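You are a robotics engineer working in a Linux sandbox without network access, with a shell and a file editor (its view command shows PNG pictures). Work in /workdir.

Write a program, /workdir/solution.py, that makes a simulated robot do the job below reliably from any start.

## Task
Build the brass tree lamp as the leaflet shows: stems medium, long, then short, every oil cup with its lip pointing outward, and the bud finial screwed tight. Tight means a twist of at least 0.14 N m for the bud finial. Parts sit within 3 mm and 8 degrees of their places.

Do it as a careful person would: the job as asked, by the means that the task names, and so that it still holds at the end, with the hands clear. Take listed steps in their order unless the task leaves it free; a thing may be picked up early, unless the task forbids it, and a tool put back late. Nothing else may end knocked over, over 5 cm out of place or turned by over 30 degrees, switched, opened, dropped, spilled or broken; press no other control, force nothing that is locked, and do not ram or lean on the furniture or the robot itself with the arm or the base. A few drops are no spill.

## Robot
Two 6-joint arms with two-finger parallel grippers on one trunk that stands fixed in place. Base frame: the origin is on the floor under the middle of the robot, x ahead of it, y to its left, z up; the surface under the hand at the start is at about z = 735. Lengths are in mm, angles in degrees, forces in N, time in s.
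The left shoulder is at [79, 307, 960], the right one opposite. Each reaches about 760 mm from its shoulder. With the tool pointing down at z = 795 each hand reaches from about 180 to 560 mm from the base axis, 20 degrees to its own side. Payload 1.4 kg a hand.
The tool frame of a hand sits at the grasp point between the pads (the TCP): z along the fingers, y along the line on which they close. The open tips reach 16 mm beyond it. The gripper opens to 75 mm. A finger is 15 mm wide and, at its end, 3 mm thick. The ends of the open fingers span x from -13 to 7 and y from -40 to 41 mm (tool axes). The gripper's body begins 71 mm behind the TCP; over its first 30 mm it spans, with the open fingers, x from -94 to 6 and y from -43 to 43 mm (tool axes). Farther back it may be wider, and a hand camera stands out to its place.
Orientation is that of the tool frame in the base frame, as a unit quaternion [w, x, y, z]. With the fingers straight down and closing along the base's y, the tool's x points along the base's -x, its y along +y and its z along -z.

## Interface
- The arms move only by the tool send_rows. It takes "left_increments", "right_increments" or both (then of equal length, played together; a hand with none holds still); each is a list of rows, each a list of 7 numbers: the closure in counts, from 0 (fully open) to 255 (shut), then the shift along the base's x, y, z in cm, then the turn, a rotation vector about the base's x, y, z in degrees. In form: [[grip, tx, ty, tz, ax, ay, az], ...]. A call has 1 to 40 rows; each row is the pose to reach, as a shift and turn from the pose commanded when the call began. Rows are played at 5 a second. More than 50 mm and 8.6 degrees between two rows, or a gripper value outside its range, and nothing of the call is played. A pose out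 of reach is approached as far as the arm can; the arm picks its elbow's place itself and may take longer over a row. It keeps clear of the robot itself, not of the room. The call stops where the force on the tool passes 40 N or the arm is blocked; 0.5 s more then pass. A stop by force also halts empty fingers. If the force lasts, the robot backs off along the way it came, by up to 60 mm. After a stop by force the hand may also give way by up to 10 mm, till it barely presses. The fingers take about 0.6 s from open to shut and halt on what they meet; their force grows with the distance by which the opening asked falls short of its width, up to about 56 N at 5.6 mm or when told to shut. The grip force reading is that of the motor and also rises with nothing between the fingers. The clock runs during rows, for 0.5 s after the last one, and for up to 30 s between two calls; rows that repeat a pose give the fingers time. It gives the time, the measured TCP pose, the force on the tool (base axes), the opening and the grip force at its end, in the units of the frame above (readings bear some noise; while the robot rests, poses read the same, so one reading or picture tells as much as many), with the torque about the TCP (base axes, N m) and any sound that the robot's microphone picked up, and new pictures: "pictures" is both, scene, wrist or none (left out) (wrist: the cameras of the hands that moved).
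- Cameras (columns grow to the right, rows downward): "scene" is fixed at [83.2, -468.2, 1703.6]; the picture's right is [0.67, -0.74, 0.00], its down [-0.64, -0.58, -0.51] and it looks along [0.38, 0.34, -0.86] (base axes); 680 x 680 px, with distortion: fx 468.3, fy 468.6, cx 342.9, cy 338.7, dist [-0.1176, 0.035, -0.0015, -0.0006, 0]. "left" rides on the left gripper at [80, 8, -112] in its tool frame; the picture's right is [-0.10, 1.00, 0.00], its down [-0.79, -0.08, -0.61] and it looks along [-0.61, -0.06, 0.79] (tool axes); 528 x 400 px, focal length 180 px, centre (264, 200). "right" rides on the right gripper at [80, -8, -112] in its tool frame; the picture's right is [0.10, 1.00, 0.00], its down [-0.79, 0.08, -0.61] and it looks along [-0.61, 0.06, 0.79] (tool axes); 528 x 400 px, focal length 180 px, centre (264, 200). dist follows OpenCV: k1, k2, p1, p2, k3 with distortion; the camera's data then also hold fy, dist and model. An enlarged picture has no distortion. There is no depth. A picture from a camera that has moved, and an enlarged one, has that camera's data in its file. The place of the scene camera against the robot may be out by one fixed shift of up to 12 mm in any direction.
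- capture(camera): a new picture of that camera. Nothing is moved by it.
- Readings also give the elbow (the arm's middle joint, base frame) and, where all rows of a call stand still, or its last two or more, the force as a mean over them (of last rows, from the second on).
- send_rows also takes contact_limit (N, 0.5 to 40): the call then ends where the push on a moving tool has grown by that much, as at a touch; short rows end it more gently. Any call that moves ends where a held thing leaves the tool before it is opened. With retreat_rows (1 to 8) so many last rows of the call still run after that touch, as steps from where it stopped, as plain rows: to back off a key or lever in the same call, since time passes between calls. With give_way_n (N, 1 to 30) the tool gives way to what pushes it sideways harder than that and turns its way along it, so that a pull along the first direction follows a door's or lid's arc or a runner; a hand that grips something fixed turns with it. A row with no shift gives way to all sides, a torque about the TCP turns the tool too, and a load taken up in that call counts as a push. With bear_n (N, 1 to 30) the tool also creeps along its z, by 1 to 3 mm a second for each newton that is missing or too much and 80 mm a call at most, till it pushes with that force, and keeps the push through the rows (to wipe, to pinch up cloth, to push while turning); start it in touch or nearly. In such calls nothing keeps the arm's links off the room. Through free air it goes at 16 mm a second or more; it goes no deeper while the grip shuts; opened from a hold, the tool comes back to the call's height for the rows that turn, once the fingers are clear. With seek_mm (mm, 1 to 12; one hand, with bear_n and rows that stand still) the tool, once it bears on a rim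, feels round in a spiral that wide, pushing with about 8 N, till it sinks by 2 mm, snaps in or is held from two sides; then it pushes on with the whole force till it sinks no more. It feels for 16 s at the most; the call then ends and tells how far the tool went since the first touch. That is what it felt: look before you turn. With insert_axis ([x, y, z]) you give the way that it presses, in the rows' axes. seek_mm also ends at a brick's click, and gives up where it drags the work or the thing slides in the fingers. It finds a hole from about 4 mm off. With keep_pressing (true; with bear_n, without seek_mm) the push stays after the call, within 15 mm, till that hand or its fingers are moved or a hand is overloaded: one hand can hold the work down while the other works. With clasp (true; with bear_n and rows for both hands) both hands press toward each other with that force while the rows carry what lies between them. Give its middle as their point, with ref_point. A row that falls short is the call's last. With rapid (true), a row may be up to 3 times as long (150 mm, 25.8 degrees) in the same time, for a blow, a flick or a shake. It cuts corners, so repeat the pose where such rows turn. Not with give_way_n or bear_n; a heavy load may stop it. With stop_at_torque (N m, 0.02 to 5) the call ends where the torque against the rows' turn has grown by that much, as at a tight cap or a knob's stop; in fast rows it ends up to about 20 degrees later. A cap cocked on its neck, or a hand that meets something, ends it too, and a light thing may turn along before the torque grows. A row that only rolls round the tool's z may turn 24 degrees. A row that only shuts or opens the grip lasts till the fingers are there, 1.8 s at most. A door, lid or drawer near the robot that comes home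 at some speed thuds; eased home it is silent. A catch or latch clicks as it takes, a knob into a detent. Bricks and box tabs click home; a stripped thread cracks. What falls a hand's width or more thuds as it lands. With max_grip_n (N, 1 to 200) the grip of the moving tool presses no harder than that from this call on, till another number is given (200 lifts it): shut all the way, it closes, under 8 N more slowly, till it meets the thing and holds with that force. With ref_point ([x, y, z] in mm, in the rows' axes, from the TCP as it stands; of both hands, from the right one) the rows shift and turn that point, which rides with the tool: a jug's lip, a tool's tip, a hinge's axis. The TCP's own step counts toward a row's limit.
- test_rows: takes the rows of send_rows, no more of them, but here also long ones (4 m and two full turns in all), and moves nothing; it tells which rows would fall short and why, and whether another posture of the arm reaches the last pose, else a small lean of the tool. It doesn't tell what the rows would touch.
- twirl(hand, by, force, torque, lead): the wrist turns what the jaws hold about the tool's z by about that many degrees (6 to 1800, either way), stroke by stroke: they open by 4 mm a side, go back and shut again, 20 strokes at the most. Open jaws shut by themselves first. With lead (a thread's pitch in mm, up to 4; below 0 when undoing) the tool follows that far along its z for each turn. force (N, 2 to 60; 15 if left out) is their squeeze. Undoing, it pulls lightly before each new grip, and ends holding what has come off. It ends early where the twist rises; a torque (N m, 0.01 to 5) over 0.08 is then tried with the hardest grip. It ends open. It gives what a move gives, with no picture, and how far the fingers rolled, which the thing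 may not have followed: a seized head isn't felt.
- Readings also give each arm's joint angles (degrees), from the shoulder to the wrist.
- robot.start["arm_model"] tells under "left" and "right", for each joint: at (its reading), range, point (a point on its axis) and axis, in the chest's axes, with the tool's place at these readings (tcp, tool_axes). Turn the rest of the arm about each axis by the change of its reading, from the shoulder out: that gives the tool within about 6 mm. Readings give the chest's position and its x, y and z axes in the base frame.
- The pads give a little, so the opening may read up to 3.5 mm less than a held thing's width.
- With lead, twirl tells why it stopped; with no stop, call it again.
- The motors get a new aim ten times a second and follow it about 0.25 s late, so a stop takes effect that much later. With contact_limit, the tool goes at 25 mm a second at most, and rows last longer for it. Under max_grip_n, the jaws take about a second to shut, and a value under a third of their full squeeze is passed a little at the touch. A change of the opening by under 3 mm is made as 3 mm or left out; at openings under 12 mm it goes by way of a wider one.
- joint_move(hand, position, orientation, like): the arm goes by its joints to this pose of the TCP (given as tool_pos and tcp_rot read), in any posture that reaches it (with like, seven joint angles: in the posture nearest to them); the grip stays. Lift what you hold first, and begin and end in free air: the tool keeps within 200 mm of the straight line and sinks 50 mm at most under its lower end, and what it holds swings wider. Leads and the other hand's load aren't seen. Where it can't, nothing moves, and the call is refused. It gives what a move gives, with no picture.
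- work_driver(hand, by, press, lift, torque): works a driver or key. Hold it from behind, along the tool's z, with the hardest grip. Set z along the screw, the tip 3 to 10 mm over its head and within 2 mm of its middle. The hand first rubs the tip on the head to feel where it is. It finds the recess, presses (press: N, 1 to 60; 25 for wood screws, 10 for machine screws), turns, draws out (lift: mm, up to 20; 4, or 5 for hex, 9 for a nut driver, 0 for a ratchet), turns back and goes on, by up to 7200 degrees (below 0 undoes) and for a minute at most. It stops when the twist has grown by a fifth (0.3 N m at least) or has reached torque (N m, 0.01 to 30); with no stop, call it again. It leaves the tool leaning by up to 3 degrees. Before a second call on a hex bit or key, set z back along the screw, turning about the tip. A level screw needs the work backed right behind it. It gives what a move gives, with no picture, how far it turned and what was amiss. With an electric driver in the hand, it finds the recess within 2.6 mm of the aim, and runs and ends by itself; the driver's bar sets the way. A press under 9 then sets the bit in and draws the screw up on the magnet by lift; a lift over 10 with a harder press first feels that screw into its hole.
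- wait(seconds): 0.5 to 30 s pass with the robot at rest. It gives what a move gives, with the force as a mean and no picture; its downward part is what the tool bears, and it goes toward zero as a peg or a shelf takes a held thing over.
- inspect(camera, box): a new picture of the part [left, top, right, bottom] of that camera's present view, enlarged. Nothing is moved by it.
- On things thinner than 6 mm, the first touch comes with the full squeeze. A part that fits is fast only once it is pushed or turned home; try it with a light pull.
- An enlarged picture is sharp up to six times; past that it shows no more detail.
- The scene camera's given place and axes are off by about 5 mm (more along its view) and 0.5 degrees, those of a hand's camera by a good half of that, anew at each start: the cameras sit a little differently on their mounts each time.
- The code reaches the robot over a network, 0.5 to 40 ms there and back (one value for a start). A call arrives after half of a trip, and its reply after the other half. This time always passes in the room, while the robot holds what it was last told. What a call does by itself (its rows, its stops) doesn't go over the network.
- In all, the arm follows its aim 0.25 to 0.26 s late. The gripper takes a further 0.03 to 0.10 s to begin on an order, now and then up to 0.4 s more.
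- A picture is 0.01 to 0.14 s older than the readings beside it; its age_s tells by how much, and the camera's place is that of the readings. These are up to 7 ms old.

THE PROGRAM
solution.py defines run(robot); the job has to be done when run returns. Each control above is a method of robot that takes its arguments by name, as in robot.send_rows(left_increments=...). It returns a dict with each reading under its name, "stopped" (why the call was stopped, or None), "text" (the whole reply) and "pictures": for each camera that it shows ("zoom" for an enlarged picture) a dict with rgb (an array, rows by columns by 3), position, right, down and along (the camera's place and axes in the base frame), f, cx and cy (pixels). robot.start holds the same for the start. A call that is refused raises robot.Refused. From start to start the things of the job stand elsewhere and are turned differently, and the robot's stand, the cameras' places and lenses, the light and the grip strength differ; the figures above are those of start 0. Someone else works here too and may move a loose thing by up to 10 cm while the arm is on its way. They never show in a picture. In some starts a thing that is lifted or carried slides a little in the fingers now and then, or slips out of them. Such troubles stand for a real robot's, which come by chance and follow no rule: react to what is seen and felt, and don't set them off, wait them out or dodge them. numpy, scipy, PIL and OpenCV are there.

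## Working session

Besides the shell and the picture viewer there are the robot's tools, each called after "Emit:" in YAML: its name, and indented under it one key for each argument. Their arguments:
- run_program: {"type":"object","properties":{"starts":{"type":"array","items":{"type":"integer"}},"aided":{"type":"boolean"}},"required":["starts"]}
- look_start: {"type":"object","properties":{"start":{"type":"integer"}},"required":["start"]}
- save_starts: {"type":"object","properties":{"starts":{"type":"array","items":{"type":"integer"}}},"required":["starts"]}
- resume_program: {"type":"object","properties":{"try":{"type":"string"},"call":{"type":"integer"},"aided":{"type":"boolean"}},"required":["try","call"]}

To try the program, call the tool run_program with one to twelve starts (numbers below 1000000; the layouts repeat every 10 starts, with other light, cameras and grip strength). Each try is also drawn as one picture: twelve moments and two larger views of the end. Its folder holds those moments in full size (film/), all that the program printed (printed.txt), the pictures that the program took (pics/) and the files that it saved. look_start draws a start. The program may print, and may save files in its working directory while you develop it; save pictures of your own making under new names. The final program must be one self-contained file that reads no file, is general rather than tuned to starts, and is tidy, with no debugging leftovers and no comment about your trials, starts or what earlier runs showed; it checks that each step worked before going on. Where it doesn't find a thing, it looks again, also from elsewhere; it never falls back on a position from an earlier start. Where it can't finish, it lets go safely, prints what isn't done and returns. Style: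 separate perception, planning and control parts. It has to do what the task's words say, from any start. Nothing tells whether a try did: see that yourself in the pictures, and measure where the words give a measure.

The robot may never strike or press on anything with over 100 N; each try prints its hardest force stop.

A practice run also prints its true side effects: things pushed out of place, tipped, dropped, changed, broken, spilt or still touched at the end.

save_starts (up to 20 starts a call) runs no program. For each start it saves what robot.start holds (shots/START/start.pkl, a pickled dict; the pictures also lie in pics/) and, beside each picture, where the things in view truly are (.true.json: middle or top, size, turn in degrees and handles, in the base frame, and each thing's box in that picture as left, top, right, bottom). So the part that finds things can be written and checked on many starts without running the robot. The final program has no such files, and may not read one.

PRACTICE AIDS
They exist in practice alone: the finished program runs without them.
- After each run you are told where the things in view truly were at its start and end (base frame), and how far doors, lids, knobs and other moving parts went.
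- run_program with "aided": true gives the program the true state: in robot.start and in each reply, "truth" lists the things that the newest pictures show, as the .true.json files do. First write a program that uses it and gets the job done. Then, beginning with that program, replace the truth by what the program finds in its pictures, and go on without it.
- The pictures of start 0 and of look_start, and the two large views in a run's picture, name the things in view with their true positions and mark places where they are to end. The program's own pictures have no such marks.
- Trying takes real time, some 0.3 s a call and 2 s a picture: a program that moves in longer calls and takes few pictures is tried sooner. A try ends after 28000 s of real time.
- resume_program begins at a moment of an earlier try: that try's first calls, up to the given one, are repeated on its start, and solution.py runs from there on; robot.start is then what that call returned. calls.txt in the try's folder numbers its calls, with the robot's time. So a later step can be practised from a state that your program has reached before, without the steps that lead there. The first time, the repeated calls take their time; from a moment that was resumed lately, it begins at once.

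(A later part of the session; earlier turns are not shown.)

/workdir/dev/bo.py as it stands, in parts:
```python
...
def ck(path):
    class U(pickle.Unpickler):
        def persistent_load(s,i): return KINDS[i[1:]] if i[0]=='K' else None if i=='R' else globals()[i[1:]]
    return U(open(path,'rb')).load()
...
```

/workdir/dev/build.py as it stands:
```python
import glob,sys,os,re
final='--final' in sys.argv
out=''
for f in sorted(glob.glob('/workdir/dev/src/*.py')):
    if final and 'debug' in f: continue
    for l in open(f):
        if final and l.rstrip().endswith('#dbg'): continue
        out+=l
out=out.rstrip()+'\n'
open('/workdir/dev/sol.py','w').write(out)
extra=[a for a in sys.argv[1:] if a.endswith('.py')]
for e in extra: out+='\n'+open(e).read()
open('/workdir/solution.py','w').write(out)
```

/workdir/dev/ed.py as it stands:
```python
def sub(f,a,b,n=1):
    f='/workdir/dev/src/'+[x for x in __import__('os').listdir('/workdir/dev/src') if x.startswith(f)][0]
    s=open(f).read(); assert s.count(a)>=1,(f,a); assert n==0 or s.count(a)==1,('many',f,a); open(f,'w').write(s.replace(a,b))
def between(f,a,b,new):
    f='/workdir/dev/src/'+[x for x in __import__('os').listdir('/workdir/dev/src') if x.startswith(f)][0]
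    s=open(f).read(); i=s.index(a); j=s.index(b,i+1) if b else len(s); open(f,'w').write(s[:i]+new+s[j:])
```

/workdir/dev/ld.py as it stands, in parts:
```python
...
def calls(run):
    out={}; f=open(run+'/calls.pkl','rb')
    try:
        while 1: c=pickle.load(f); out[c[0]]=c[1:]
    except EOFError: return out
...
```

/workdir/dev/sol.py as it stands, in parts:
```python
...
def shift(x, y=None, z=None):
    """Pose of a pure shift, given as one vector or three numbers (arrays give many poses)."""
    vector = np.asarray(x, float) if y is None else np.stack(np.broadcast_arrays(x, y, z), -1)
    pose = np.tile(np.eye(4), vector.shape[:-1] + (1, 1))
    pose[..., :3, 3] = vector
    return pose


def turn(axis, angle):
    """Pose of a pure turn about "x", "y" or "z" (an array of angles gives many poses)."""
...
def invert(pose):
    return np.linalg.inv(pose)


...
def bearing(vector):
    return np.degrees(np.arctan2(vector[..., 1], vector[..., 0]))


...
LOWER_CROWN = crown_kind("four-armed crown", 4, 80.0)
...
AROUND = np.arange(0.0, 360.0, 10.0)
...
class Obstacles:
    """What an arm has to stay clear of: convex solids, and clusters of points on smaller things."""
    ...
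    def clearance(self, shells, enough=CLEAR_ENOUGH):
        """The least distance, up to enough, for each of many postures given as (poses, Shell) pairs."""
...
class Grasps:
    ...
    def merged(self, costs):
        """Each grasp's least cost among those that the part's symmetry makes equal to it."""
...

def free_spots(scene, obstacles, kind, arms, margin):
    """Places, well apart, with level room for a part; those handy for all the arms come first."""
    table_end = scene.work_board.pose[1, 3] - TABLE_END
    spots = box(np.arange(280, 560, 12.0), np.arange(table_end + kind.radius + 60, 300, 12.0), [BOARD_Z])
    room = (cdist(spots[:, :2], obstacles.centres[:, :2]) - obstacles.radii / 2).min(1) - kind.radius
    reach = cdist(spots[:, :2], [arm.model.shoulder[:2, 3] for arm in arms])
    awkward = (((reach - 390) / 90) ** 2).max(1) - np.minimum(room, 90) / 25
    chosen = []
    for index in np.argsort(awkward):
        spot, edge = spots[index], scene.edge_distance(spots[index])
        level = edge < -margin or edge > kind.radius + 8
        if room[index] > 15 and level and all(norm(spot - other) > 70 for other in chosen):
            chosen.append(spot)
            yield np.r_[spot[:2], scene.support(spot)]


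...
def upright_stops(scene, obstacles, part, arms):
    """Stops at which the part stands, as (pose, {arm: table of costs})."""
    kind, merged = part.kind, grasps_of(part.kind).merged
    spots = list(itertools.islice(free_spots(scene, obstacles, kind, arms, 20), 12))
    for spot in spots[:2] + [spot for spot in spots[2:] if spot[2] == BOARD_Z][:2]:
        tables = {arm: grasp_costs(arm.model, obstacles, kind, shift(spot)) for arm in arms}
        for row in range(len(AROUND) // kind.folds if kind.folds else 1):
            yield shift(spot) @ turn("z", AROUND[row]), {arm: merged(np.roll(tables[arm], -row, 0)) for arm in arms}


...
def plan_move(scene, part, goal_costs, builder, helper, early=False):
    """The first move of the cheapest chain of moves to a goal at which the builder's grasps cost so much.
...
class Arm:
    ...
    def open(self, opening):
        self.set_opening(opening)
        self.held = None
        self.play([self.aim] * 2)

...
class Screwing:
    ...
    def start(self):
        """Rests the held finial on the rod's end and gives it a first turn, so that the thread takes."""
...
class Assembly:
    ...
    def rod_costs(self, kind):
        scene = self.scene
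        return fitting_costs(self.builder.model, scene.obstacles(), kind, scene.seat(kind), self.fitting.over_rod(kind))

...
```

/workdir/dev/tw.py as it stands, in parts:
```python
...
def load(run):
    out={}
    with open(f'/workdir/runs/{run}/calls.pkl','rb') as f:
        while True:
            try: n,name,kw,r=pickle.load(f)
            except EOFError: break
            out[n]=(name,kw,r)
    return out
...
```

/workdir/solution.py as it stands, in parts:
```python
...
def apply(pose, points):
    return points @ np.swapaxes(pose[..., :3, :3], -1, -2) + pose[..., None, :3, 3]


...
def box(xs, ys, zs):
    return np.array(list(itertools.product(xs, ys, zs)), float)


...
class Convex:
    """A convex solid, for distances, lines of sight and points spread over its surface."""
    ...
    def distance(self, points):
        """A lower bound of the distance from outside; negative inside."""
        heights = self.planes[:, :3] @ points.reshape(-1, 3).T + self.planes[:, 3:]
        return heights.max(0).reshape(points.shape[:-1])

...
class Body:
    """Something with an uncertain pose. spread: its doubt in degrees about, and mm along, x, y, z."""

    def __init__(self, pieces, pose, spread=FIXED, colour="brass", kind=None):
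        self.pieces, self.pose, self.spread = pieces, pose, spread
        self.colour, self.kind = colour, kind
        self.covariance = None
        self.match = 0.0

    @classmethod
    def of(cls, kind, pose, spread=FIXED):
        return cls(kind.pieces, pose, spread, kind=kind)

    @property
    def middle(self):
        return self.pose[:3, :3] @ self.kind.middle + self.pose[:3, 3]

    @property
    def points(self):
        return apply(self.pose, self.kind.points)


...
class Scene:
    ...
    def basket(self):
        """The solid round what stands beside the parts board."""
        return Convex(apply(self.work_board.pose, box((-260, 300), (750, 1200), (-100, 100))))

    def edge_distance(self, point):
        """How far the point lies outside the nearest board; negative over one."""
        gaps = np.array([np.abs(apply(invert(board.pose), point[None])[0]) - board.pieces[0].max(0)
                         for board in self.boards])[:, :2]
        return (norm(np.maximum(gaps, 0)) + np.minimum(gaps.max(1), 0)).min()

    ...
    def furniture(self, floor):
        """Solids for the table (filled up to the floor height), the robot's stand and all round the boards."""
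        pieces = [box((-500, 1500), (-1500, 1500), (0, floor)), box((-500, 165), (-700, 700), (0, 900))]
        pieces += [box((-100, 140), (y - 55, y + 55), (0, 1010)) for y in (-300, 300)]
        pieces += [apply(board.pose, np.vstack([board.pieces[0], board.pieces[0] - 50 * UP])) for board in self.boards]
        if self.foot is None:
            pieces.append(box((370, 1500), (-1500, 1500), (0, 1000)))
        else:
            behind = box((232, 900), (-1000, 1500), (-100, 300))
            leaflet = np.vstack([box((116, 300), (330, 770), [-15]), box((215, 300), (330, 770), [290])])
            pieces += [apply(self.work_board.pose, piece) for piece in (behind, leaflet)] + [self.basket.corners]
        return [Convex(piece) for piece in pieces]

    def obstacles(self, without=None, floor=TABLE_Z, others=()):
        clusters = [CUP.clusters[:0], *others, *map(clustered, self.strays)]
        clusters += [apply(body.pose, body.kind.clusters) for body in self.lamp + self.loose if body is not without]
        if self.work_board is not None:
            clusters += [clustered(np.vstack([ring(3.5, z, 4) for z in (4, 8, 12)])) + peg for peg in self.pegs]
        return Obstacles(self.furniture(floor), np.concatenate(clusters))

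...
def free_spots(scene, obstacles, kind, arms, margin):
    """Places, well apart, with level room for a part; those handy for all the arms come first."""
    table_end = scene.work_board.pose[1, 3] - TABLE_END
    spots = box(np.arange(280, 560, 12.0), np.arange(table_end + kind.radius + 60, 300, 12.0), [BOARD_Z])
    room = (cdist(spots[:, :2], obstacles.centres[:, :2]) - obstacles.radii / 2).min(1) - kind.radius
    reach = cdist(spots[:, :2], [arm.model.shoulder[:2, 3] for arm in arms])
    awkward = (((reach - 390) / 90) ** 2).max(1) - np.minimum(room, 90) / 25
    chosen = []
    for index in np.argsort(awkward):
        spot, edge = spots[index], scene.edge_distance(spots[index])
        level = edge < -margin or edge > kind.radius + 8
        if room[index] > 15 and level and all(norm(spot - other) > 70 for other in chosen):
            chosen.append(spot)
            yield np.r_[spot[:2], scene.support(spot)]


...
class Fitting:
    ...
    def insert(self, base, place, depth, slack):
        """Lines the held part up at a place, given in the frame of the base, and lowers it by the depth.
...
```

```bash
cd /workdir && python3 - <<'E'
import sys; sys.path.insert(0,'dev')
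from tw import load
C=load('027_start118')
for n in range(152,167):
    if n not in C: continue
    T={t['name']:t for t in C[n][2].get('truth') or []}
    print(n,C[n][0],[(k[:8],T[k]['centre'],T[k]['yaw'],T[k]['tilt']) for k in ('four-armed crown','leaflet') if k in T], C[n][2].get('left_tool_pos'),C[n][2].get('right_tool_pos'))
E
sed -n 1745,1792p solution.py; sed -n 1160,1195p solution.py
```

```text
152 send_rows [('four-arm', [504.0, 243.0, 833.0], -87.0, 3), ('leaflet', [668.0, 320.0, 882.0], -90.0, 0)] [503.7, 243.8, 828.5] [318.1, -418.6, 1096.4]
154 send_rows [('four-arm', [518.0, 189.0, 838.0], -61.0, 3), ('leaflet', [668.0, 320.0, 882.0], -90.0, 0)] [518.8, 192.4, 836.9] [318.1, -418.7, 1096.4]
156 send_rows [('four-arm', [526.0, 191.0, 805.0], -59.0, 1), ('leaflet', [668.0, 320.0, 882.0], -90.0, 0)] [526.3, 191.1, 803.0] [318.1, -418.7, 1096.4]
157 send_rows [('four-arm', [526.0, 191.0, 775.0], -59.0, 1), ('leaflet', [671.0, 321.0, 882.0], -89.0, 0)] [525.6, 191.6, 772.1] [318.1, -418.7, 1096.4]
159 send_rows [('four-arm', [527.0, 190.0, 769.0], -59.0, 0), ('leaflet', [672.0, 321.0, 882.0], -89.0, 0)] [526.9, 190.0, 766.3] [318.1, -418.7, 1096.4]
160 send_rows [('four-arm', [527.0, 190.0, 761.0], -59.0, 0), ('leaflet', [674.0, 321.0, 882.0], -88.0, 0)] [527.6, 190.4, 758.7] [318.1, -418.7, 1096.4]
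161 send_rows [('four-arm', [526.0, 189.0, 760.0], -59.0, 1), ('leaflet', [674.0, 321.0, 882.0], -88.0, 0)] [526.1, 189.9, 757.5] [318.1, -418.7, 1096.4]
163 send_rows [('four-arm', [526.0, 189.0, 759.0], -59.0, 0), ('leaflet', [674.0, 321.0, 882.0], -88.0, 0)] [526.0, 189.6, 757.4] [318.1, -418.6, 1096.3]
164 send_rows [('four-arm', [526.0, 189.0, 759.0], -59.0, 0), ('leaflet', [674.0, 321.0, 882.0], -88.0, 0)] [525.2, 189.8, 841.4] [318.1, -418.6, 1096.3]
166 send_rows [('four-arm', [526.0, 189.0, 759.0], -59.0, 0), ('leaflet', [674.0, 321.0, 882.0], -88.0, 0)] [335.6, 373.8, 1093.8] [318.1, -418.6, 1096.3]

    def brass(self, *but):
        """All the brass that is known, but for these bodies."""
        return [body for body in self.scene.lamp + self.scene.loose if body not in but]

    def missing(self):
        """The kinds of the parts whose places are not known."""
        kinds = list(KIT)
        for body in self.scene.fitted + self.scene.loose + self.loads:
            kinds.remove(body.kind)
        return kinds

    def lose(self, part):
        """Notes that a loose part has to be looked for again."""
        self.scene.loose.remove(part)
        self.last_seen = part.middle

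    def other_clusters(self, arm):
        other = self.other(arm)
        return [clustered(np.vstack([apply(pose, shell.points) for pose, shell in other.shells(other.joints)]), 60.0)]

    def follow_free_way(self, arm, goal, attempts):
        """Takes the arm to a posture, if one of the attempts (room, scatter) finds a way; tells whether one did."""
        for room, scatter in attempts:
            obstacles = self.scene.obstacles(floor=TRAVEL_FLOOR - room / 2, others=self.other_clusters(arm))
            path = plan_travel(arm.model, obstacles, arm.aim, goal, arm.shells, room, scatter)
            if path is not None:
                stopped = arm.follow(path)
                if stopped:
                    raise Setback(f"the {arm.side} arm stopped on its way: {stopped}")
                arm.trust_reading()
                return True
        return False

    def reaches(self, arm, goal, beside_other=False):
        """The same, with the other arm making way if it has to, unless the arm is to work beside it."""
        if arm.model.leeway(goal) < 0:
            return False
        room = Obstacles([], self.other_clusters(arm)[0]).clearance(arm.shells(goal[None]), 60.0)[0]
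        if room < 60 and not beside_other:
            self.park(self.other(arm))
        if self.follow_free_way(arm, goal, ROOMY_WAYS):
            return True
        if not beside_other:
            self.park(self.other(arm))
        return self.follow_free_way(arm, goal, TIGHT_WAYS)

    def travel(self, arm, tool):
        """Where a part of the stack belongs on the rod."""
        height = COLLAR_HEIGHT + sum(below.height for below in STACK[:STACK.index(kind)])
        return self.foot.pose @ shift(0, 0, height) @ turn("z", CROWN_YAW.get(kind, 0.0))


def sockets_of(crown):
    """The poses of a crown's cups, each with its lip outward."""
    count = crown.kind.folds if crown.kind.reach else 0
    return [crown.pose @ turn("z", 360.0 * k / count) @ shift(crown.kind.reach, 0, SOCKET_FLOOR) for k in range(count)]


def sits_well(part, pose):
    """Whether a part that is measured at the pose is in its place on the lamp."""
    error = twist_between(part.pose, pose)
    if part.kind is CUP:
        return norm(error[:2]) < 6 and abs(error[2]) < 4.5 and norm(error[3:5]) < 4 and -7 < error[5] < 3.5
    return norm(error[3:5]) < 7 and abs(error[5]) < 6


class Grasps:
    """All the grasps of one kind of part, as a table of tool poses in the part's frame.

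    Rows go round the part's axis. Columns pitch the hand against that axis; the last two take the part by its ends.
    The medium stem goes farthest down the rod, and is held nearer the tips so that the rod passes the hand's body.
    """

    def __init__(self, kind):
        self.kind = kind
        across = shift(0, 0, kind.grip_height) @ tool_attitude(0.0, PITCHES)
        by_ends = shift(kind.middle) @ tool_attitude(0.0, 90.0) @ turn("z", [90.0, -90.0])
        point = SHALLOW_GRIP_POINT if kind is MEDIUM else GRIP_POINT
        self.poses = turn("z", AROUND)[:, None] @ np.concatenate([across, by_ends]) @ shift(-point)
        self.widths = np.tile(np.r_[[kind.grip_width] * len(PITCHES), kind.height, kind.height], (len(AROUND), 1))
        self.openings = np.minimum(self.widths + 15, MAX_OPENING)
        extras = Obstacles([], kind.extra_clusters)
        room = np.min([extras.clearance(hand_shells(self.poses.reshape(-1, 4, 4), openings.ravel()))
```

```bash
cd /workdir; sed -n 2158,2332p solution.py; grep -n "class Convex" -A28 solution.py; grep -l "does not line up" runs/*/printed.txt
```

```text
    def watch(self, target):
        """Brings the helper's camera to look across the builder's line of sight."""
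        sight = bearing(target - self.builder.model.camera(self.builder.joints)[:3, 3])
        across = np.clip(wrap(sight + 160, 180) - 70, -110, -30)
        self.side_view = self.shop.view(self.helper, target, across, 50, 260, beside_other=True)

    def sight(self, base, place, part=None):
        """Measures a part, or else the held one, and the base that it goes on, as the builder's camera sees them."""
        builder, shop = self.builder, self.shop
        points = np.vstack([(part or builder.load).points, ring(30, -35, 8) + (base.pose @ place)[:3, 3]])
        pictures = [shop.picture(builder, points)]
        tool = pictures[0].eye.pose @ invert(builder.model.mount)
        seen = Body.of(base.kind, base.pose, (1.5, 1.5, 4, 3, 3, 2) if base.kind.reach else (0.4, 0.4, 3, 3, 3, 2))
        stems = [stem for stem in self.scene.fitted if base.kind is FOOT and stem.kind.reversible and stem is not part]
        for stem in stems:
            seen.pieces = seen.pieces + [apply(invert(base.pose) @ stem.pose, piece) for piece in stem.pieces]
        clutter = shop.brass(base, part, *stems)
        if part is None:
            load = Body.of(builder.held, tool @ builder.in_hand, IN_HAND_SPREAD)
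        else:
            load = Body.of(part.kind, part.pose, (3, 3, 6, 3, 3, 2))
        way = shift(image_shift(pictures[0], seen, 8, clutter + [load]))
        seen.pose, load.pose = way @ seen.pose, way @ load.pose if part else load.pose
        fit(pictures, [load, seen], (12, 8, 5), clutter)
        if part and part.kind.folds:
            load.pose = load.pose @ best_turn(pictures, load, clutter + [seen])
        if self.side_view:
            pictures.append(shop.picture(self.helper, points, (0.3, 0.3, 0.3, 5, 5, 5)))
            align_side_view(pictures[1], seen, load, pictures[0].eye, clutter)
        fit(pictures, [load, seen], (8, 6, 4, 3, 3), clutter)
        if part is None:
            builder.in_hand = invert(tool) @ load.pose
        return load, seen

    def line_up(self, base, place):
        """Steers the held part to the place by sight; gives the base as it was seen."""
        builder, kind = self.builder, self.builder.held
        for tolerance in (0, 1.0, 1.3, 1.6, 2.0, 2.5):
            load, seen = self.sight(base, place)
            if min(load.match, seen.match) < 0.35:
                raise Setback(f"the {kind.name} and its place are not to be seen")
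            goal = seen.pose @ place
            if not kind.folds:
                goal = shift(goal[:3, 3] - load.pose[:3, 3]) @ aligned(load.pose, goal[:3, 2])
            error = twist_between(load.pose, goal)
            step = error * (0.6 if tolerance else 1.0)
            step[5] *= not tolerance or abs(error[5]) > 3
            tool = nudge(builder.load.pose, step) @ invert(builder.in_hand)
            builder.shift_aim(twist_between(builder.tool, tool), 15)
            if norm(error[3:5]) < tolerance and norm(error[:3]) < 1.5 * tolerance:
                return seen
        raise Setback(f"the {kind.name} does not line up")

    def insert(self, base, place, depth, slack):
        """Lines the held part up at a place, given in the frame of the base, and lowers it by the depth.

        It may fall short of that by the slack. Gives the base as it was seen.
        """
        builder, goal = self.builder, base.pose @ place
        self.shop.travel(builder, shift(0, 0, 22) @ goal @ invert(builder.in_hand))
        self.handling.look_in_hand(builder)
        builder.slide(shift(0, 0, 6) @ goal @ invert(builder.in_hand), 40)
        self.watch(goal[:3, 3])
        for _ in range(3):
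            seen = self.line_up(base, place)
            down = -seen.pose[:3, 2]
            way = depth + (seen.pose @ place - builder.load.pose)[:3, 3] @ down
            went = builder.push(down * (way + 1), 18)
            if went > way - slack:
                return seen
            builder.push(-down * (way + 1), 30)
        raise Setback(f"the {builder.held.name} does not go into its place")

    def over_rod(self, kind):
        """The heights through which the hand lowers a part down the rod."""
        top = self.scene.foot.pose[2, 3] + ROD_HEIGHT + kind.grip_height
        return [top + 30, top - 20, top - 70]

    def start_on_rod(self, depth, slack):
        """Brings the held part by the depth over the rod's end; gives the way down the rod."""
        builder, scene, kind = self.builder, self.scene, self.builder.held
        seat = best_placing(builder.model, scene.obstacles(), kind.equals(scene.seat(kind)), builder.in_hand,
                            builder.opening + 16, self.over_rod(kind))
        if seat is None:
            raise Setback(f"the {kind.name} does not sit well in the fingers")
        if seat[2, 2] < 0:
            seat, builder.in_hand = seat @ kind.flip, builder.in_hand @ kind.flip
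        place = invert(scene.foot.pose) @ seat
        place[2, 3] = ROD_HEIGHT + HOVER_GAP
        self.unchecked = scene.foot, Body.of(kind, scene.seat(kind))
        if kind is FINIAL:
            self.unchecked[1].pose = scene.foot.pose @ shift(0, 0, ROD_HEIGHT - depth)
        return -self.insert(scene.foot, place, HOVER_GAP + depth, slack).pose[:3, 2]

    def release(self):
        """Lets the held part go in its place, backs off and checks it."""
        base, part = self.unchecked
        self.builder.relax()
        self.builder.open(self.builder.opening + 16)
        self.scene.fitted.append(part)
        self.shop.withdraw(self.builder)
        if not self.check(base, part):
            self.unchecked = base, part
            raise Setback(f"the {part.kind.name} did not stay in its place")

    def thread(self):
        """Slides the held stem or crown down the rod."""
        builder, seat = self.builder, self.scene.seat(self.builder.held)
        down = self.start_on_rod(14, 4.0)
        for short, speed in ((16, 50), (4, 18)):
            builder.push(down * max(builder.load.pose[2, 3] - seat[2, 3] - short, 1), speed)
        self.release()

    def seat_cup(self, crown, socket):
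        """Lowers the held cup into the socket; if the crown has crept round, the cup brings it back."""
        builder, scene, place = self.builder, self.scene, invert(crown.pose) @ socket
        if best_placing(builder.model, scene.obstacles(), socket[None], builder.in_hand, builder.opening + 16,
                        [hover_height(socket)]) is None:
            raise Setback("the cup does not sit well in the fingers")
        self.unchecked = crown, Body.of(CUP, socket)
        depth = SOCKET_RIM - SOCKET_FLOOR + 6
        seen = self.insert(crown, shift(0, 0, depth) @ place, depth, 2.7)
        back = wrap(bearing(scene.seat(crown.kind)[:3, 0]) - bearing(seen.pose[:3, 0]), 360 / crown.kind.folds)
        back = np.clip(back, -20, 20) if abs(back) > 2.2 else 0.0
        if back:
            builder.swing(seen.pose[:3, 3], back)
        scene.move_crown(crown, (turn("z", back) @ seen.pose)[:3, :3])
        self.unchecked[1].pose = crown.pose @ place
        self.release()

    def sightings(self, base, part, from_here):
        """The poses of a part on the lamp, measured against its base, from one side after the other."""
        builder, place = self.builder, invert(base.pose) @ part.pose
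        outward = bearing(part.middle - builder.model.shoulder[:3, 3])
        for azimuth in [None] * from_here + [0, 45, -45]:
            if azimuth is not None:
                self.side_view = False
                if not self.shop.view(builder, part.middle, outward + azimuth, 35 if part.kind is CUP else 50, 190):
                    continue
            seen, under = self.sight(base, place, part)
            if seen.match > 0.55:
                yield base.pose @ invert(under.pose) @ seen.pose if under.match > 0.5 else seen.pose

    def check(self, base, part, from_here=True):
        """Tells whether a fitted part sits well. One that does not counts as loose or, if unseen, as missing."""
        scene, pose = self.scene, None
        for pose in self.sightings(base, part, from_here):
            if sits_well(part, pose):
                if part.kind.reach:
                    scene.move_crown(part, pose[:3, :3])
                self.unchecked = None
                return True
        scene.fitted.remove(part)
        self.shop.last_seen, self.unchecked = part.middle, None
        if pose is not None and part.kind is CUP:
            scene.loose.append(Body.of(CUP, pose))
        return False

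    def review(self):
        """After a setback at the lamp: finds the foot again, and looks whether the part has dropped into its place."""
        base, part = self.unchecked
        offset = invert(base.pose) @ part.pose
        self.shop.find_foot()
        part.pose = base.pose @ offset
        if part not in self.scene.fitted and part.kind in self.shop.missing():
            self.scene.fitted.append(part)
        if part in self.scene.fitted:
            self.check(base, part, from_here=False)
        self.unchecked = None

    def review_cups(self):
        """After a part has fallen on the lamp: looks whether the cups are still in their places."""
        self.shaken = False
        for crown in list(self.scene.fitted):
            for cup in filter(None, self.scene.cups_on(crown)):
157:class Convex:
158-    """A convex solid, for distances, lines of sight and points spread over its surface."""
159-
160-    def __init__(self, corners):
161-        self.corners = corners
162-        self.hull = ConvexHull(corners)
163-        self.planes = thinned(self.hull.equations, np.array([0.01, 0.01, 0.01, 0.1]))
164-
165-    def distance(self, points):
166-        """A lower bound of the distance from outside; negative inside."""
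167-        heights = self.planes[:, :3] @ points.reshape(-1, 3).T + self.planes[:, 3:]
168-        return heights.max(0).reshape(points.shape[:-1])
169-
170-    def hides(self, origin, points, margin=0.0):
171-        """Which of the points have the solid between them and the origin."""
172-        rate = (points - origin) @ self.planes[:, :3].T
173-        room = margin - self.planes[:, 3] - self.planes[:, :3] @ origin
174-        reach = room / np.where(np.abs(rate) < 1e-9, 1e-9, rate)
175-        enters = np.where(rate < 0, reach, 0).max(1)
176-        leaves = np.where(rate >= 0, reach, 1).min(1)
177-        return enters < np.minimum(leaves, 1)
178-
179-    def surface(self, spacing):
180-        points = []
181-        for a, b, c in self.corners[self.hull.simplices]:
182-            count = int(max(norm(a - b), norm(b - c), norm(c - a)) / spacing) + 2
183-            u, v = np.triu_indices(count)
184-            points.append(a + np.outer(count - 1 - v, b - a) / (count - 1) + np.outer(u, c - a) / (count - 1))
185-        return thinned(np.vstack([self.corners] + points), spacing)
runs/010_start0/printed.txt
runs/020_start53/printed.txt
runs/028_start131/printed.txt
runs/029_start141/printed.txt
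```

```bash
cd /workdir && python3 - <<'E'
import re
for run in ('028_start131','029_start141'):
    L=[l.split() for l in open(f'runs/{run}/calls.txt')]
    s=''.join({'send_rows':'s','inspect':'i','capture':'c'}.get(l[3],'?') for l in L)
    for m in re.finditer(r'(i{1,2}s){5,}',s): print(run,m.start()+1,m.end(),L[m.start()][1],m.group())
E
python3 - <<'E'
import json
j=json.load(open('/workdir/runs/029_start141/pics/162_zoom.json')); print(j)
E
```

```text
028_start131 362 379 503.2 iisiisiisiisiisiis
028_start131 409 426 554.4 iisiisiisiisiisiis
029_start141 388 405 544.1 iisiisiisiisiisiis
{'position': [473.1, 89.1, 849.1], 'right': [-0.9767, 0.2058, -0.0617], 'down': [-0.0814, -0.0887, 0.9927], 'along': [0.1988, 0.9745, 0.1033], 'f': 299.6, 'cx': 209.9, 'cy': 333.1, 'age_s': 0.023}
```

```bash
cd /workdir && cat > dev/pc.py <<'E'
"""pc.py RUN first last [cols]: montage of the pictures of these calls"""
import sys,glob,cv2,numpy as np
run,a,b=sys.argv[1],int(sys.argv[2]),int(sys.argv[3]); cols=int(sys.argv[4]) if len(sys.argv)>4 else 4
L=[l.split() for l in open(f'runs/{run}/calls.txt')]
shots=[int(l[0]) for l in L if l[3] in('inspect','capture')]
fs=[f for f in sorted(glob.glob(f'runs/{run}/pics/*.png'),key=lambda f:int(f.split('/')[-1].split('_')[0])) if not f.split('/')[-1].startswith('000')]
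print(len(shots),len(fs))
t=[]
for n,f in zip(shots,fs):
    if a<=n<=b:
        im=cv2.resize(cv2.imread(f),(1600//cols,1600//cols*400//528)); cv2.putText(im,f'{n} '+f.split('/')[-1],(3,14),0,.5,(0,0,255),2); t.append(im)
while len(t)%cols: t.append(t[0]*0)
cv2.imwrite('/tmp/a.png',np.vstack([np.hstack(t[i:i+cols]) for i in range(0,len(t),cols)]))
E
python3 dev/pc.py 028_start131 358 379
```

```text
342 342
```

View /tmp/a.png

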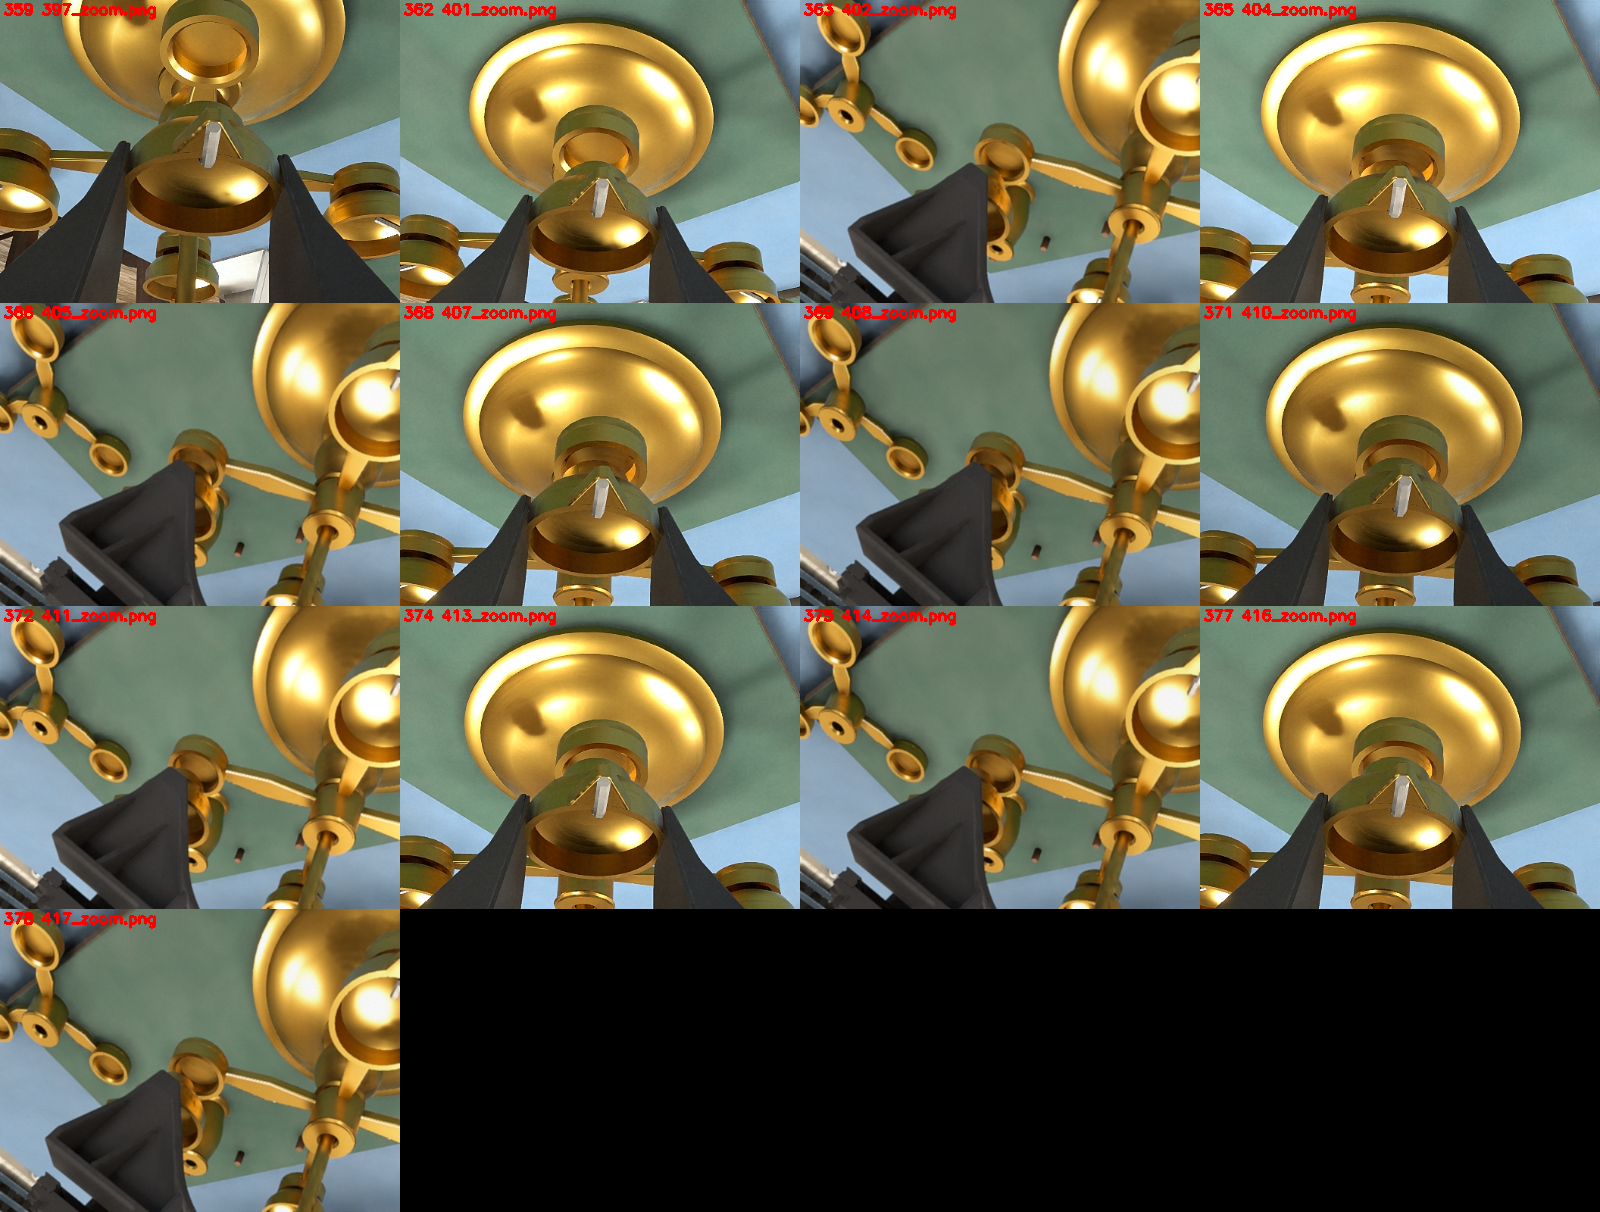

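```bash
cd /workdir && cat > dev/e68.py <<'E'
from ed import *
sub('d_','''    def edge_distance(self, point):''','''    @property
    def easel(self):
        """The solid round the place where the leaflet stands."""
        return Convex(apply(self.work_board.pose, np.vstack([box((x, 300), (330, 770), [z])
                                                             for x, z in ((116, -15), (215, 290))])))

    def edge_distance(self, point):''')
sub('d_','''            leaflet = np.vstack([box((116, 300), (330, 770), [-15]), box((215, 300), (330, 770), [290])])
            pieces += [apply(self.work_board.pose, piece) for piece in (behind, leaflet)] + [self.basket.corners]
''','''            pieces += [apply(self.work_board.pose, behind), self.easel.corners, self.basket.corners]
''')
sub('d_','''    room = (cdist(spots[:, :2], obstacles.centres[:, :2]) - obstacles.radii / 2).min(1) - kind.radius
''','''    room = (cdist(spots[:, :2], obstacles.centres[:, :2]) - obstacles.radii / 2).min(1)
    room = np.minimum(room, scene.easel.distance(spots) + 7) - kind.radius
''')
E
cd dev && python3 e68.py && cd .. && python3 dev/build.py && cat dev/x9.py dev/x2.py; cat dev/bo.py | head -20; grep -n "self.radius" solution.py; ls runs/027_start118/ck | sort -n | head -20 | tr '\n' ' '
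```

```text
_pc=picking_costs
def picking_costs(model, scene, part):
    if not (80<tilt_of(part.pose)<100 and not part.kind.folds and part.middle[0]>600 and len(scene.failed_grasps)<3): return _pc(model,scene,part)
    grasps, obstacles, part = grasps_of(part.kind), scene.obstacles(part), scene.settled(part)
    tables, holds = [], []
    for yaw in (-24,-16,16,24):
        pose = turn_about(part.middle, yaw) @ part.pose
        tables.append(grasp_costs(model, obstacles, part.kind, pose) + grasps.costs + 8)
        holds.append(invert(part.pose) @ pose @ grasps.poses)
    if not np.isfinite(np.min(tables)): return _pc(model,scene,part)
    rows, columns = np.indices(grasps.costs.shape)
    log('HOOK askew',part.kind.name)
    return np.min(tables, 0), np.array(holds)[np.argmin(tables, 0), rows, columns]
_pm=plan_move
ONCE=[]
def plan_move(scene, part, goal_costs, builder, helper, early=False):
    if part.kind is LONG and not early and not ONCE:
        ONCE.append(1); log('HOOK blocked'); return None
    return _pm(scene, part, goal_costs, builder, helper, early)
def screw_on(self):
    f=self.fitting; p=f.place_over_rod(); f.approach(self.scene.foot,p); f.line_up(self.scene.foot,p); self.place=p; checkpoint(self,'finial over rod'); raise SystemExit
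Assembly.screw_on=screw_on
def run(robot):
    A=Assembly(Spy(robot))
    if os.getcwd()[-1] in '18': Scene.cups_on=lambda s,c:[]
    try: A.build()
    except SystemExit: pass
    except Exception:
        import traceback; log(traceback.format_exc()); print(traceback.format_exc()[-300:])
import sys,pickle,glob,os,re
sys.path.insert(0,'dev')
from sol import *
from tw import load
def ck(path):
    class U(pickle.Unpickler):
        def persistent_load(s,i): return KINDS[i[1:]] if i[0]=='K' else None if i=='R' else globals()[i[1:]]
    return U(open(path,'rb')).load()
if __name__=='__main__':
  for run in sys.argv[1:]:
    ns=sorted(int(os.path.basename(p)[:-4]) for p in glob.glob(f'runs/{run}/ck/*.pkl'))
    A=ck(f'runs/{run}/ck/{ns[1]}.pkl'); B=ck(f'runs/{run}/ck/{ns[-1]}.pkl'); s=A.scene
    rel=invert(s.work_board.pose)@s.parts_board.pose
    L=[l for l in open(f'runs/{run}/log.txt') if 'fit learn_posture' in l and int(l[1:].split()[0])>ns[1]]
    R=np.array([[float(x) for x in re.findall(r'-?\d+\.\d*',l.split('] [')[-1])] for l in L])
    print(run[4:],'work',s.work_board.pose[:2,3],'%.1f'%bearing(s.work_board.pose[:3,0]),'rel',rel[:2,3],'%.2f'%bearing(rel[:3,0]),'rms',np.sqrt((R**2).mean(0)))
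    print('     err',B.builder.model.errors.round(1))
195:        self.radius = norm(self.points - self.middle).max()
231:        self.radius = norm(self.corners - self.middle).max()
0.pkl 61.pkl 117.pkl 142.pkl 197.pkl 249.pkl 300.pkl 352.pkl 403.pkl 460.pkl 494.pkl 546.pkl 600.pkl 651.pkl 683.pkl 715.pkl 722.pkl 727.pkl 732.pkl 737.pkl 
```

```bash
cd /workdir && cat > dev/pl118.py <<'E'
import sys,glob,os
sys.path.insert(0,'/workdir/dev')
from bo import *
for run in sorted(glob.glob('runs/02[0-7]_start*')):
    ns=sorted(int(os.path.basename(p)[:-4]) for p in glob.glob(f'{run}/ck/*.pkl'))
    for n in ns[:6]:
        try: A=ck(f'{run}/ck/{n}.pkl')
        except Exception as e: continue
        sc=A.scene; cr=[p for p in sc.loose if p.kind is LOWER_CROWN]
        if len(sc.fitted)==1 and cr:
            if not hasattr(sc,'strays'): sc.strays=[]
            inv=invert(sc.work_board.pose); w=lambda p:(apply(inv,p[None])[0,:2]+[488,-70]).round()
            m=plan_move(sc,cr[0],A.rod_costs(LOWER_CROWN),*A.shop.arms)
            sp=list(itertools.islice(free_spots(sc,sc.obstacles(cr[0]),LOWER_CROWN,A.shop.arms,20),4))
            print(run[5:],n,w(cr[0].middle),m and (m.arm.side,round(m.cost),None if m.stop is None else w(m.stop[:3,3])),[tuple(w(s)) for s in sp],flush=True)
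E
python3 dev/pl118.py 2>&1 | sed 's/np.float64//g'
```

```text
020_start50 142 [523. 389.] ('right', 15, None) [((282.0), (254.0)), ((283.0), (182.0)), ((401.0), (328.0)), ((473.0), (329.0))]
020_start51 135 [501. 393.] ('right', 18, None) [((283.0), (184.0))]
020_start51 150 [501. 393.] ('right', 18, None) [((283.0), (184.0))]
020_start55 145 [522. 389.] ('right', 16, None) [((295.0), (192.0)), ((276.0), (-311.0))]
020_start56 137 [523. 390.] ('right', 16, None) [((283.0), (188.0)), ((277.0), (-316.0))]
020_start56 142 [523. 390.] ('right', 16, None) [((283.0), (188.0)), ((277.0), (-316.0))]
020_start59 91 [526. 389.] ('right', 15, None) [((308.0), (226.0)), ((262.0), (-288.0))]
022_start53 143 [522. 390.] ('right', 15, None) [((292.0), (201.0))]
022_start59 91 [527. 389.] ('right', 15, None) [((307.0), (226.0)), ((263.0), (-276.0))]
022_start59 98 [527. 389.] ('right', 15, None) [((307.0), (226.0)), ((263.0), (-276.0))]
022_start59 116 [527. 389.] ('right', 15, None) [((307.0), (226.0)), ((263.0), (-276.0))]
022_start59 134 [527. 389.] ('right', 15, None) [((307.0), (226.0)), ((263.0), (-276.0))]
022_start62 126 [521. 390.] ('right', 15, None) [((273.0), (178.0)), ((271.0), (250.0)), ((264.0), (454.0)), ((261.0), (526.0))]
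022_start64 113 [458. 313.] ('right', 14, None) [((290.0), (238.0)), ((460.0), (330.0)), ((277.0), (-314.0))]
022_start66 136 [522. 390.] ('right', 15, None) [((287.0), (187.0))]
022_start66 140 [522. 390.] ('right', 15, None) [((287.0), (187.0))]
022_start66 151 [522. 390.] ('right', 15, None) [((287.0), (187.0))]
022_start67 117 [523. 390.] ('right', 15, None) [((282.0), (185.0)), ((282.0), (257.0)), ((282.0), (-319.0))]
023_start70 139 [522. 390.] ('right', 16, None) [((279.0), (255.0)), ((280.0), (183.0)), ((398.0), (328.0)), ((470.0), (329.0))]
023_start71 148 [501. 392.] ('right', 18, None) [((284.0), (184.0))]
023_start72 114 [522. 390.] ('right', 16, None) [((273.0), (178.0)), ((271.0), (250.0)), ((264.0), (454.0)), ((261.0), (526.0))]
023_start73 92 [523. 390.] ('right', 16, None) [((293.0), (201.0)), ((283.0), (-315.0))]
023_start74 133 [455. 312.] ('right', 14, None) [((295.0), (238.0)), ((466.0), (330.0)), ((281.0), (-314.0))]
023_start75 135 [523. 390.] ('right', 16, None) [((295.0), (203.0)), ((281.0), (-313.0))]
023_start75 162 [521. 404.] ('right', 19, None) [((295.0), (203.0))]
023_start78 114 [519. 391.] ('right', 17, None) [((299.0), (198.0)), ((269.0), (-257.0))]
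023_start78 142 [516. 404.] ('left', 50, array([299., 198.])) [((299.0), (198.0)), ((269.0), (-257.0))]
023_start79 92 [525. 389.] ('right', 15, None) [((309.0), (226.0)), ((265.0), (-288.0))]
024_start80 114 [522. 390.] ('right', 15, None) [((280.0), (254.0)), ((281.0), (182.0)), ((399.0), (328.0)), ((471.0), (329.0))]
024_start83 98 [526. 389.] ('right', 15, None) [((292.0), (189.0)), ((282.0), (-315.0))]
024_start84 114 [454. 312.] ('right', 14, None) [((293.0), (238.0)), ((463.0), (330.0)), ((280.0), (-314.0))]
024_start84 154 [454. 312.] ('right', 16, None) [((463.0), (330.0)), ((280.0), (-314.0))]
024_start85 115 [523. 390.] ('right', 17, None) [((293.0), (192.0)), ((276.0), (-299.0))]
024_start85 142 [521. 403.] ('right', 19, None) [((293.0), (192.0))]
024_start86 113 [523. 390.] ('right', 16, None) [((285.0), (188.0))]
024_start89 95 [523. 388.] ('right', 15, None) [((319.0), (213.0)), ((263.0), (-288.0))]
027_start110 114 [522. 389.] ('right', 16, None) [((280.0), (254.0)), ((282.0), (182.0)), ((399.0), (328.0)), ((471.0), (329.0))]
027_start112 115 [523. 390.] ('right', 15, None) [((273.0), (178.0)), ((270.0), (250.0)), ((263.0), (454.0)), ((261.0), (526.0))]
027_start114 125 [454. 312.] ('right', 14, None) [((293.0), (237.0)), ((462.0), (330.0)), ((282.0), (-315.0))]
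027_start117 116 [521. 391.] ('right', 16, None) [((278.0), (171.0)), ((277.0), (243.0)), ((282.0), (-321.0))]
027_start117 120 [521. 391.] ('right', 16, None) [((278.0), (171.0)), ((277.0), (243.0)), ((282.0), (-321.0))]
027_start118 117 [520. 390.] ('right', 16, None) [((305.0), (212.0)), ((269.0), (-267.0))]
027_start118 142 [517. 403.] ('right', 42, None) [((305.0), (212.0)), ((269.0), (-267.0))]
027_start127 117 [523. 390.] ('right', 16, None) [((282.0), (185.0)), ((282.0), (257.0)), ((283.0), (-319.0))]
027_start127 121 [523. 390.] ('right', 16, None) [((282.0), (185.0)), ((282.0), (257.0)), ((283.0), (-319.0))]
```

```bash
cd /workdir && sed -n 186,254p dev/final_v2.py; grep -n "^CLEAR_ENOUGH\|^LEAST_ROOM\|^AROUND\|^STOP_COST" dev/final_v2.py; grep -n "    def shells" -A8 dev/final_v2.py | tail -10
```

```text
class Shell:
    """The convex solids of one rigid thing, with a few points on their surfaces."""

    def __init__(self, pieces):
        self.solids = [Convex(piece) for piece in pieces]
        self.points = thinned(np.vstack([solid.surface(35.0) for solid in self.solids]), 1.0)
        self.middle = (self.points.max(0) + self.points.min(0)) / 2
        self.radius = norm(self.points - self.middle).max()


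# ======================================================================================
# Models of the kit and of the robot
# ======================================================================================

TABLE_Z = 735.0
BOARD_Z = 747.0
WORK_BOARD = (228.0, 388.0)
PARTS_BOARD = (228.0, 346.5)
TABLE_END = 405.0
PEGS = [(85, 160), (85, -30), (85, -95), (85, -160)]
COLLAR_HEIGHT = 40.0
ROD_HEIGHT = 233.0
SOCKET_FLOOR = 5.0
THREAD_PITCH = 1.2
THREAD_LEAD_IN = 5.3
SOCKET_RIM = 11.0


class Kind:
    """One kind of part. Its frame has the origin in the middle of its underside, z up.

    core: the round convex pieces that the fingers may touch; extras: those they may not.
    folds: its symmetry about z (0 for round). tilts: the ways in which it comes to rest.
    """

    def __init__(self, name, core, grip_height, grip_width, tilts, extras=(), folds=0,
                 reversible=False, reach=0.0):
        self.name, self.core, self.pieces, self.tilts = name, core, core + list(extras), tilts
        self.grip_height, self.grip_width = grip_height, grip_width
        self.folds, self.reversible, self.reach = folds, reversible, reach
        self.corners = np.vstack(self.pieces)
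        self.height = self.corners[:, 2].max()
        self.middle = np.array([0.0, 0.0, self.height / 2])
        self.radius = norm(self.corners - self.middle).max()
        self.flip = shift(self.middle) @ turn("y", 180.0) @ shift(-self.middle)
        self.points = self._surface(self.pieces)
        self.clusters = clustered(self.points)
        self.shell = Shell([piece[::6] if len(piece) >= 96 else piece for piece in self.pieces])
        self.extra_clusters = clustered(self._surface(extras)) if extras else self.clusters[:0]

    def equals(self, pose):
        """The poses in which the part looks the same as in this one."""
        poses = pose @ turn("z", np.arange(0, 360, 360 / self.folds if self.folds else 5.0))
        return np.concatenate([poses, poses @ self.flip]) if self.reversible else poses

    @staticmethod
    def _surface(pieces):
        coarse = [Convex(piece[::3] if len(piece) >= 96 else piece) for piece in pieces]
        return thinned(np.vstack([solid.surface(5.0) for solid in coarse]), 5.0)


def stem_kind(name, height, half_profile):
    half = [(13.4, 0), (14.3, 1.2), (12.9, 4), (11.6, 4.5)] + half_profile
    profile = half + [(r, height - h) for r, h in half[-2::-1]]
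    return Kind(name, lathe(profile), height / 2, 2 * half[-1][0], (0, 90), reversible=True)


1003:CLEAR_ENOUGH = 14.0
1004:LEAST_ROOM = -1.0
1006:STOP_COST = 7.0
1010:AROUND = np.arange(0.0, 360.0, 10.0)
--
1596:    def shells(self, joints):
1597-        shells = self.model.shells(joints, self.opening)
1598-        return shells + [(shells[0][0] @ self.in_hand, self.held.shell)] if self.held else shells
1599-
1600-    @property
1601-    def lag(self):
1602-        """The twist from the aim to the tool. The joints are soft, so it tells of loads and touches."""
1603-        return twist_between(self.commanded, self.read_pose)
1604-
```

```bash
cd /workdir && cat > dev/e69.py <<'E'
from ed import *
sub('d_','''def free_spots(scene, obstacles, kind, arms, margin):
    """Places, well apart, with level room for a part; those handy for all the arms come first."""''','''def free_spots(scene, obstacles, kind, arms, margin, slack=0.0):
    """Places, well apart, with level room for a part, less the slack; those handy for all the arms come first."""''')
sub('d_','''        if room[index] > 15 and level''','''        if room[index] > 15 - slack and level''')
sub('d_','''    """Stops at which the part stands, as (pose, {arm: table of costs})."""''','''    """Stops at which the part stands, as (pose, {arm: table of costs}). A crown's arms may reach between things."""''')
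sub('d_','''    spots = list(itertools.islice(free_spots(scene, obstacles, kind, arms, 20), 12))
''','''    around = Obstacles([scene.easel], obstacles.clusters)
    spots = list(itertools.islice(free_spots(scene, obstacles, kind, arms, 20, kind.reach / 4), 12))
''')
sub('d_','''        for row in range(len(AROUND) // kind.folds if kind.folds else 1):
            yield shift(spot) @ turn("z", AROUND[row]), {arm: merged(np.roll(tables[arm], -row, 0)) for arm in arms}
''','''        poses = shift(spot) @ turn("z", AROUND[:len(AROUND) // kind.folds if kind.folds else 1])
        for row in np.flatnonzero(around.clearance([(poses, kind.shell)]) > (12 if kind.reach else 5)):
            yield poses[row], {arm: merged(np.roll(tables[arm], -row, 0)) for arm in arms}
''')
E
cd dev && python3 e69.py && cd .. && python3 dev/build.py && cat > dev/pl119.py <<'E'
import sys,glob,os
sys.path.insert(0,'/workdir/dev')
from bo import *
for run in ['020_start51','023_start71','023_start78','027_start118','023_start75','024_start85','024_start80','024_start89']:
    run='runs/'+run
    ns=sorted(int(os.path.basename(p)[:-4]) for p in glob.glob(f'{run}/ck/*.pkl'))
    for n in ns[:6][::-1]:
        A=ck(f'{run}/ck/{n}.pkl')
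        sc=A.scene; cr=[p for p in sc.loose if p.kind is LOWER_CROWN]
        if len(sc.fitted)==1 and cr:
            if not hasattr(sc,'strays'): sc.strays=[]
            inv=invert(sc.work_board.pose); w=lambda p:(apply(inv,p[None])[0,:2]+[488,-70]).round()
            y0=w(cr[0].middle)[1]; pose=cr[0].pose
            for y in (392,403,415,440):
                cr[0].pose=shift(0,y-y0,0)@pose
                m=plan_move(sc,cr[0],A.rod_costs(LOWER_CROWN),*A.shop.arms)
                print(run[5:],n,w(cr[0].middle),m and (m.arm.side,round(m.cost),None if m.stop is None else (w(m.stop[:3,3]),round(bearing(m.stop[:3,0])),round(sc.easel.distance(apply(m.stop,LOWER_CROWN.points)).min()))),flush=True)
            break
E
python3 dev/pl119.py | sed 's/np.float64//g'
```

```text
020_start51 150 [501. 392.] ('right', 18, None)
020_start51 150 [501. 403.] ('right', 18, None)
020_start51 150 [501. 415.] ('right', 21, None)
020_start51 150 [500. 440.] ('left', 26, (array([498., 341.]), 10, 17))
023_start71 148 [501. 392.] ('right', 18, None)
023_start71 148 [501. 403.] ('right', 18, None)
023_start71 148 [501. 415.] ('right', 20, None)
023_start71 148 [501. 440.] ('left', 26, (array([499., 329.]), 10, 15))
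023_start78 142 [515. 392.] ('left', 27, (array([513., 328.]), 60, 14))
023_start78 142 [516. 403.] ('left', 27, (array([513., 328.]), 60, 14))
023_start78 142 [516. 415.] ('left', 27, (array([513., 328.]), 60, 14))
023_start78 142 [518. 440.] ('left', 27, (array([513., 328.]), 60, 14))
027_start118 142 [516. 392.] ('left', 26, (array([506., 329.]), 70, 13))
027_start118 142 [517. 403.] ('left', 26, (array([506., 329.]), 70, 13))
027_start118 142 [518. 415.] ('left', 26, (array([506., 329.]), 60, 20))
027_start118 142 [520. 440.] ('left', 26, (array([506., 329.]), 70, 13))
023_start75 162 [520. 392.] ('right', 19, None)
023_start75 162 [521. 403.] ('right', 19, None)
023_start75 162 [521. 415.] ('right', 25, None)
023_start75 162 [522. 440.] ('right', 24, None)
024_start85 142 [520. 392.] ('right', 19, None)
024_start85 142 [521. 403.] ('right', 19, None)
024_start85 142 [521. 415.] ('left', 25, (array([502., 329.]), 20, 14))
024_start85 142 [522. 440.] ('left', 25, (array([502., 329.]), 20, 14))
024_start80 114 [522. 392.] ('right', 15, None)
024_start80 114 [522. 403.] ('right', 15, None)
024_start80 114 [521. 415.] ('right', 15, None)
024_start80 114 [521. 440.] ('right', 17, None)
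024_start89 95 [523. 392.] ('right', 15, None)
024_start89 95 [524. 403.] ('right', 15, None)
024_start89 95 [525. 415.] ('right', 15, None)
024_start89 95 [528. 440.] ('right', 16, None)
```

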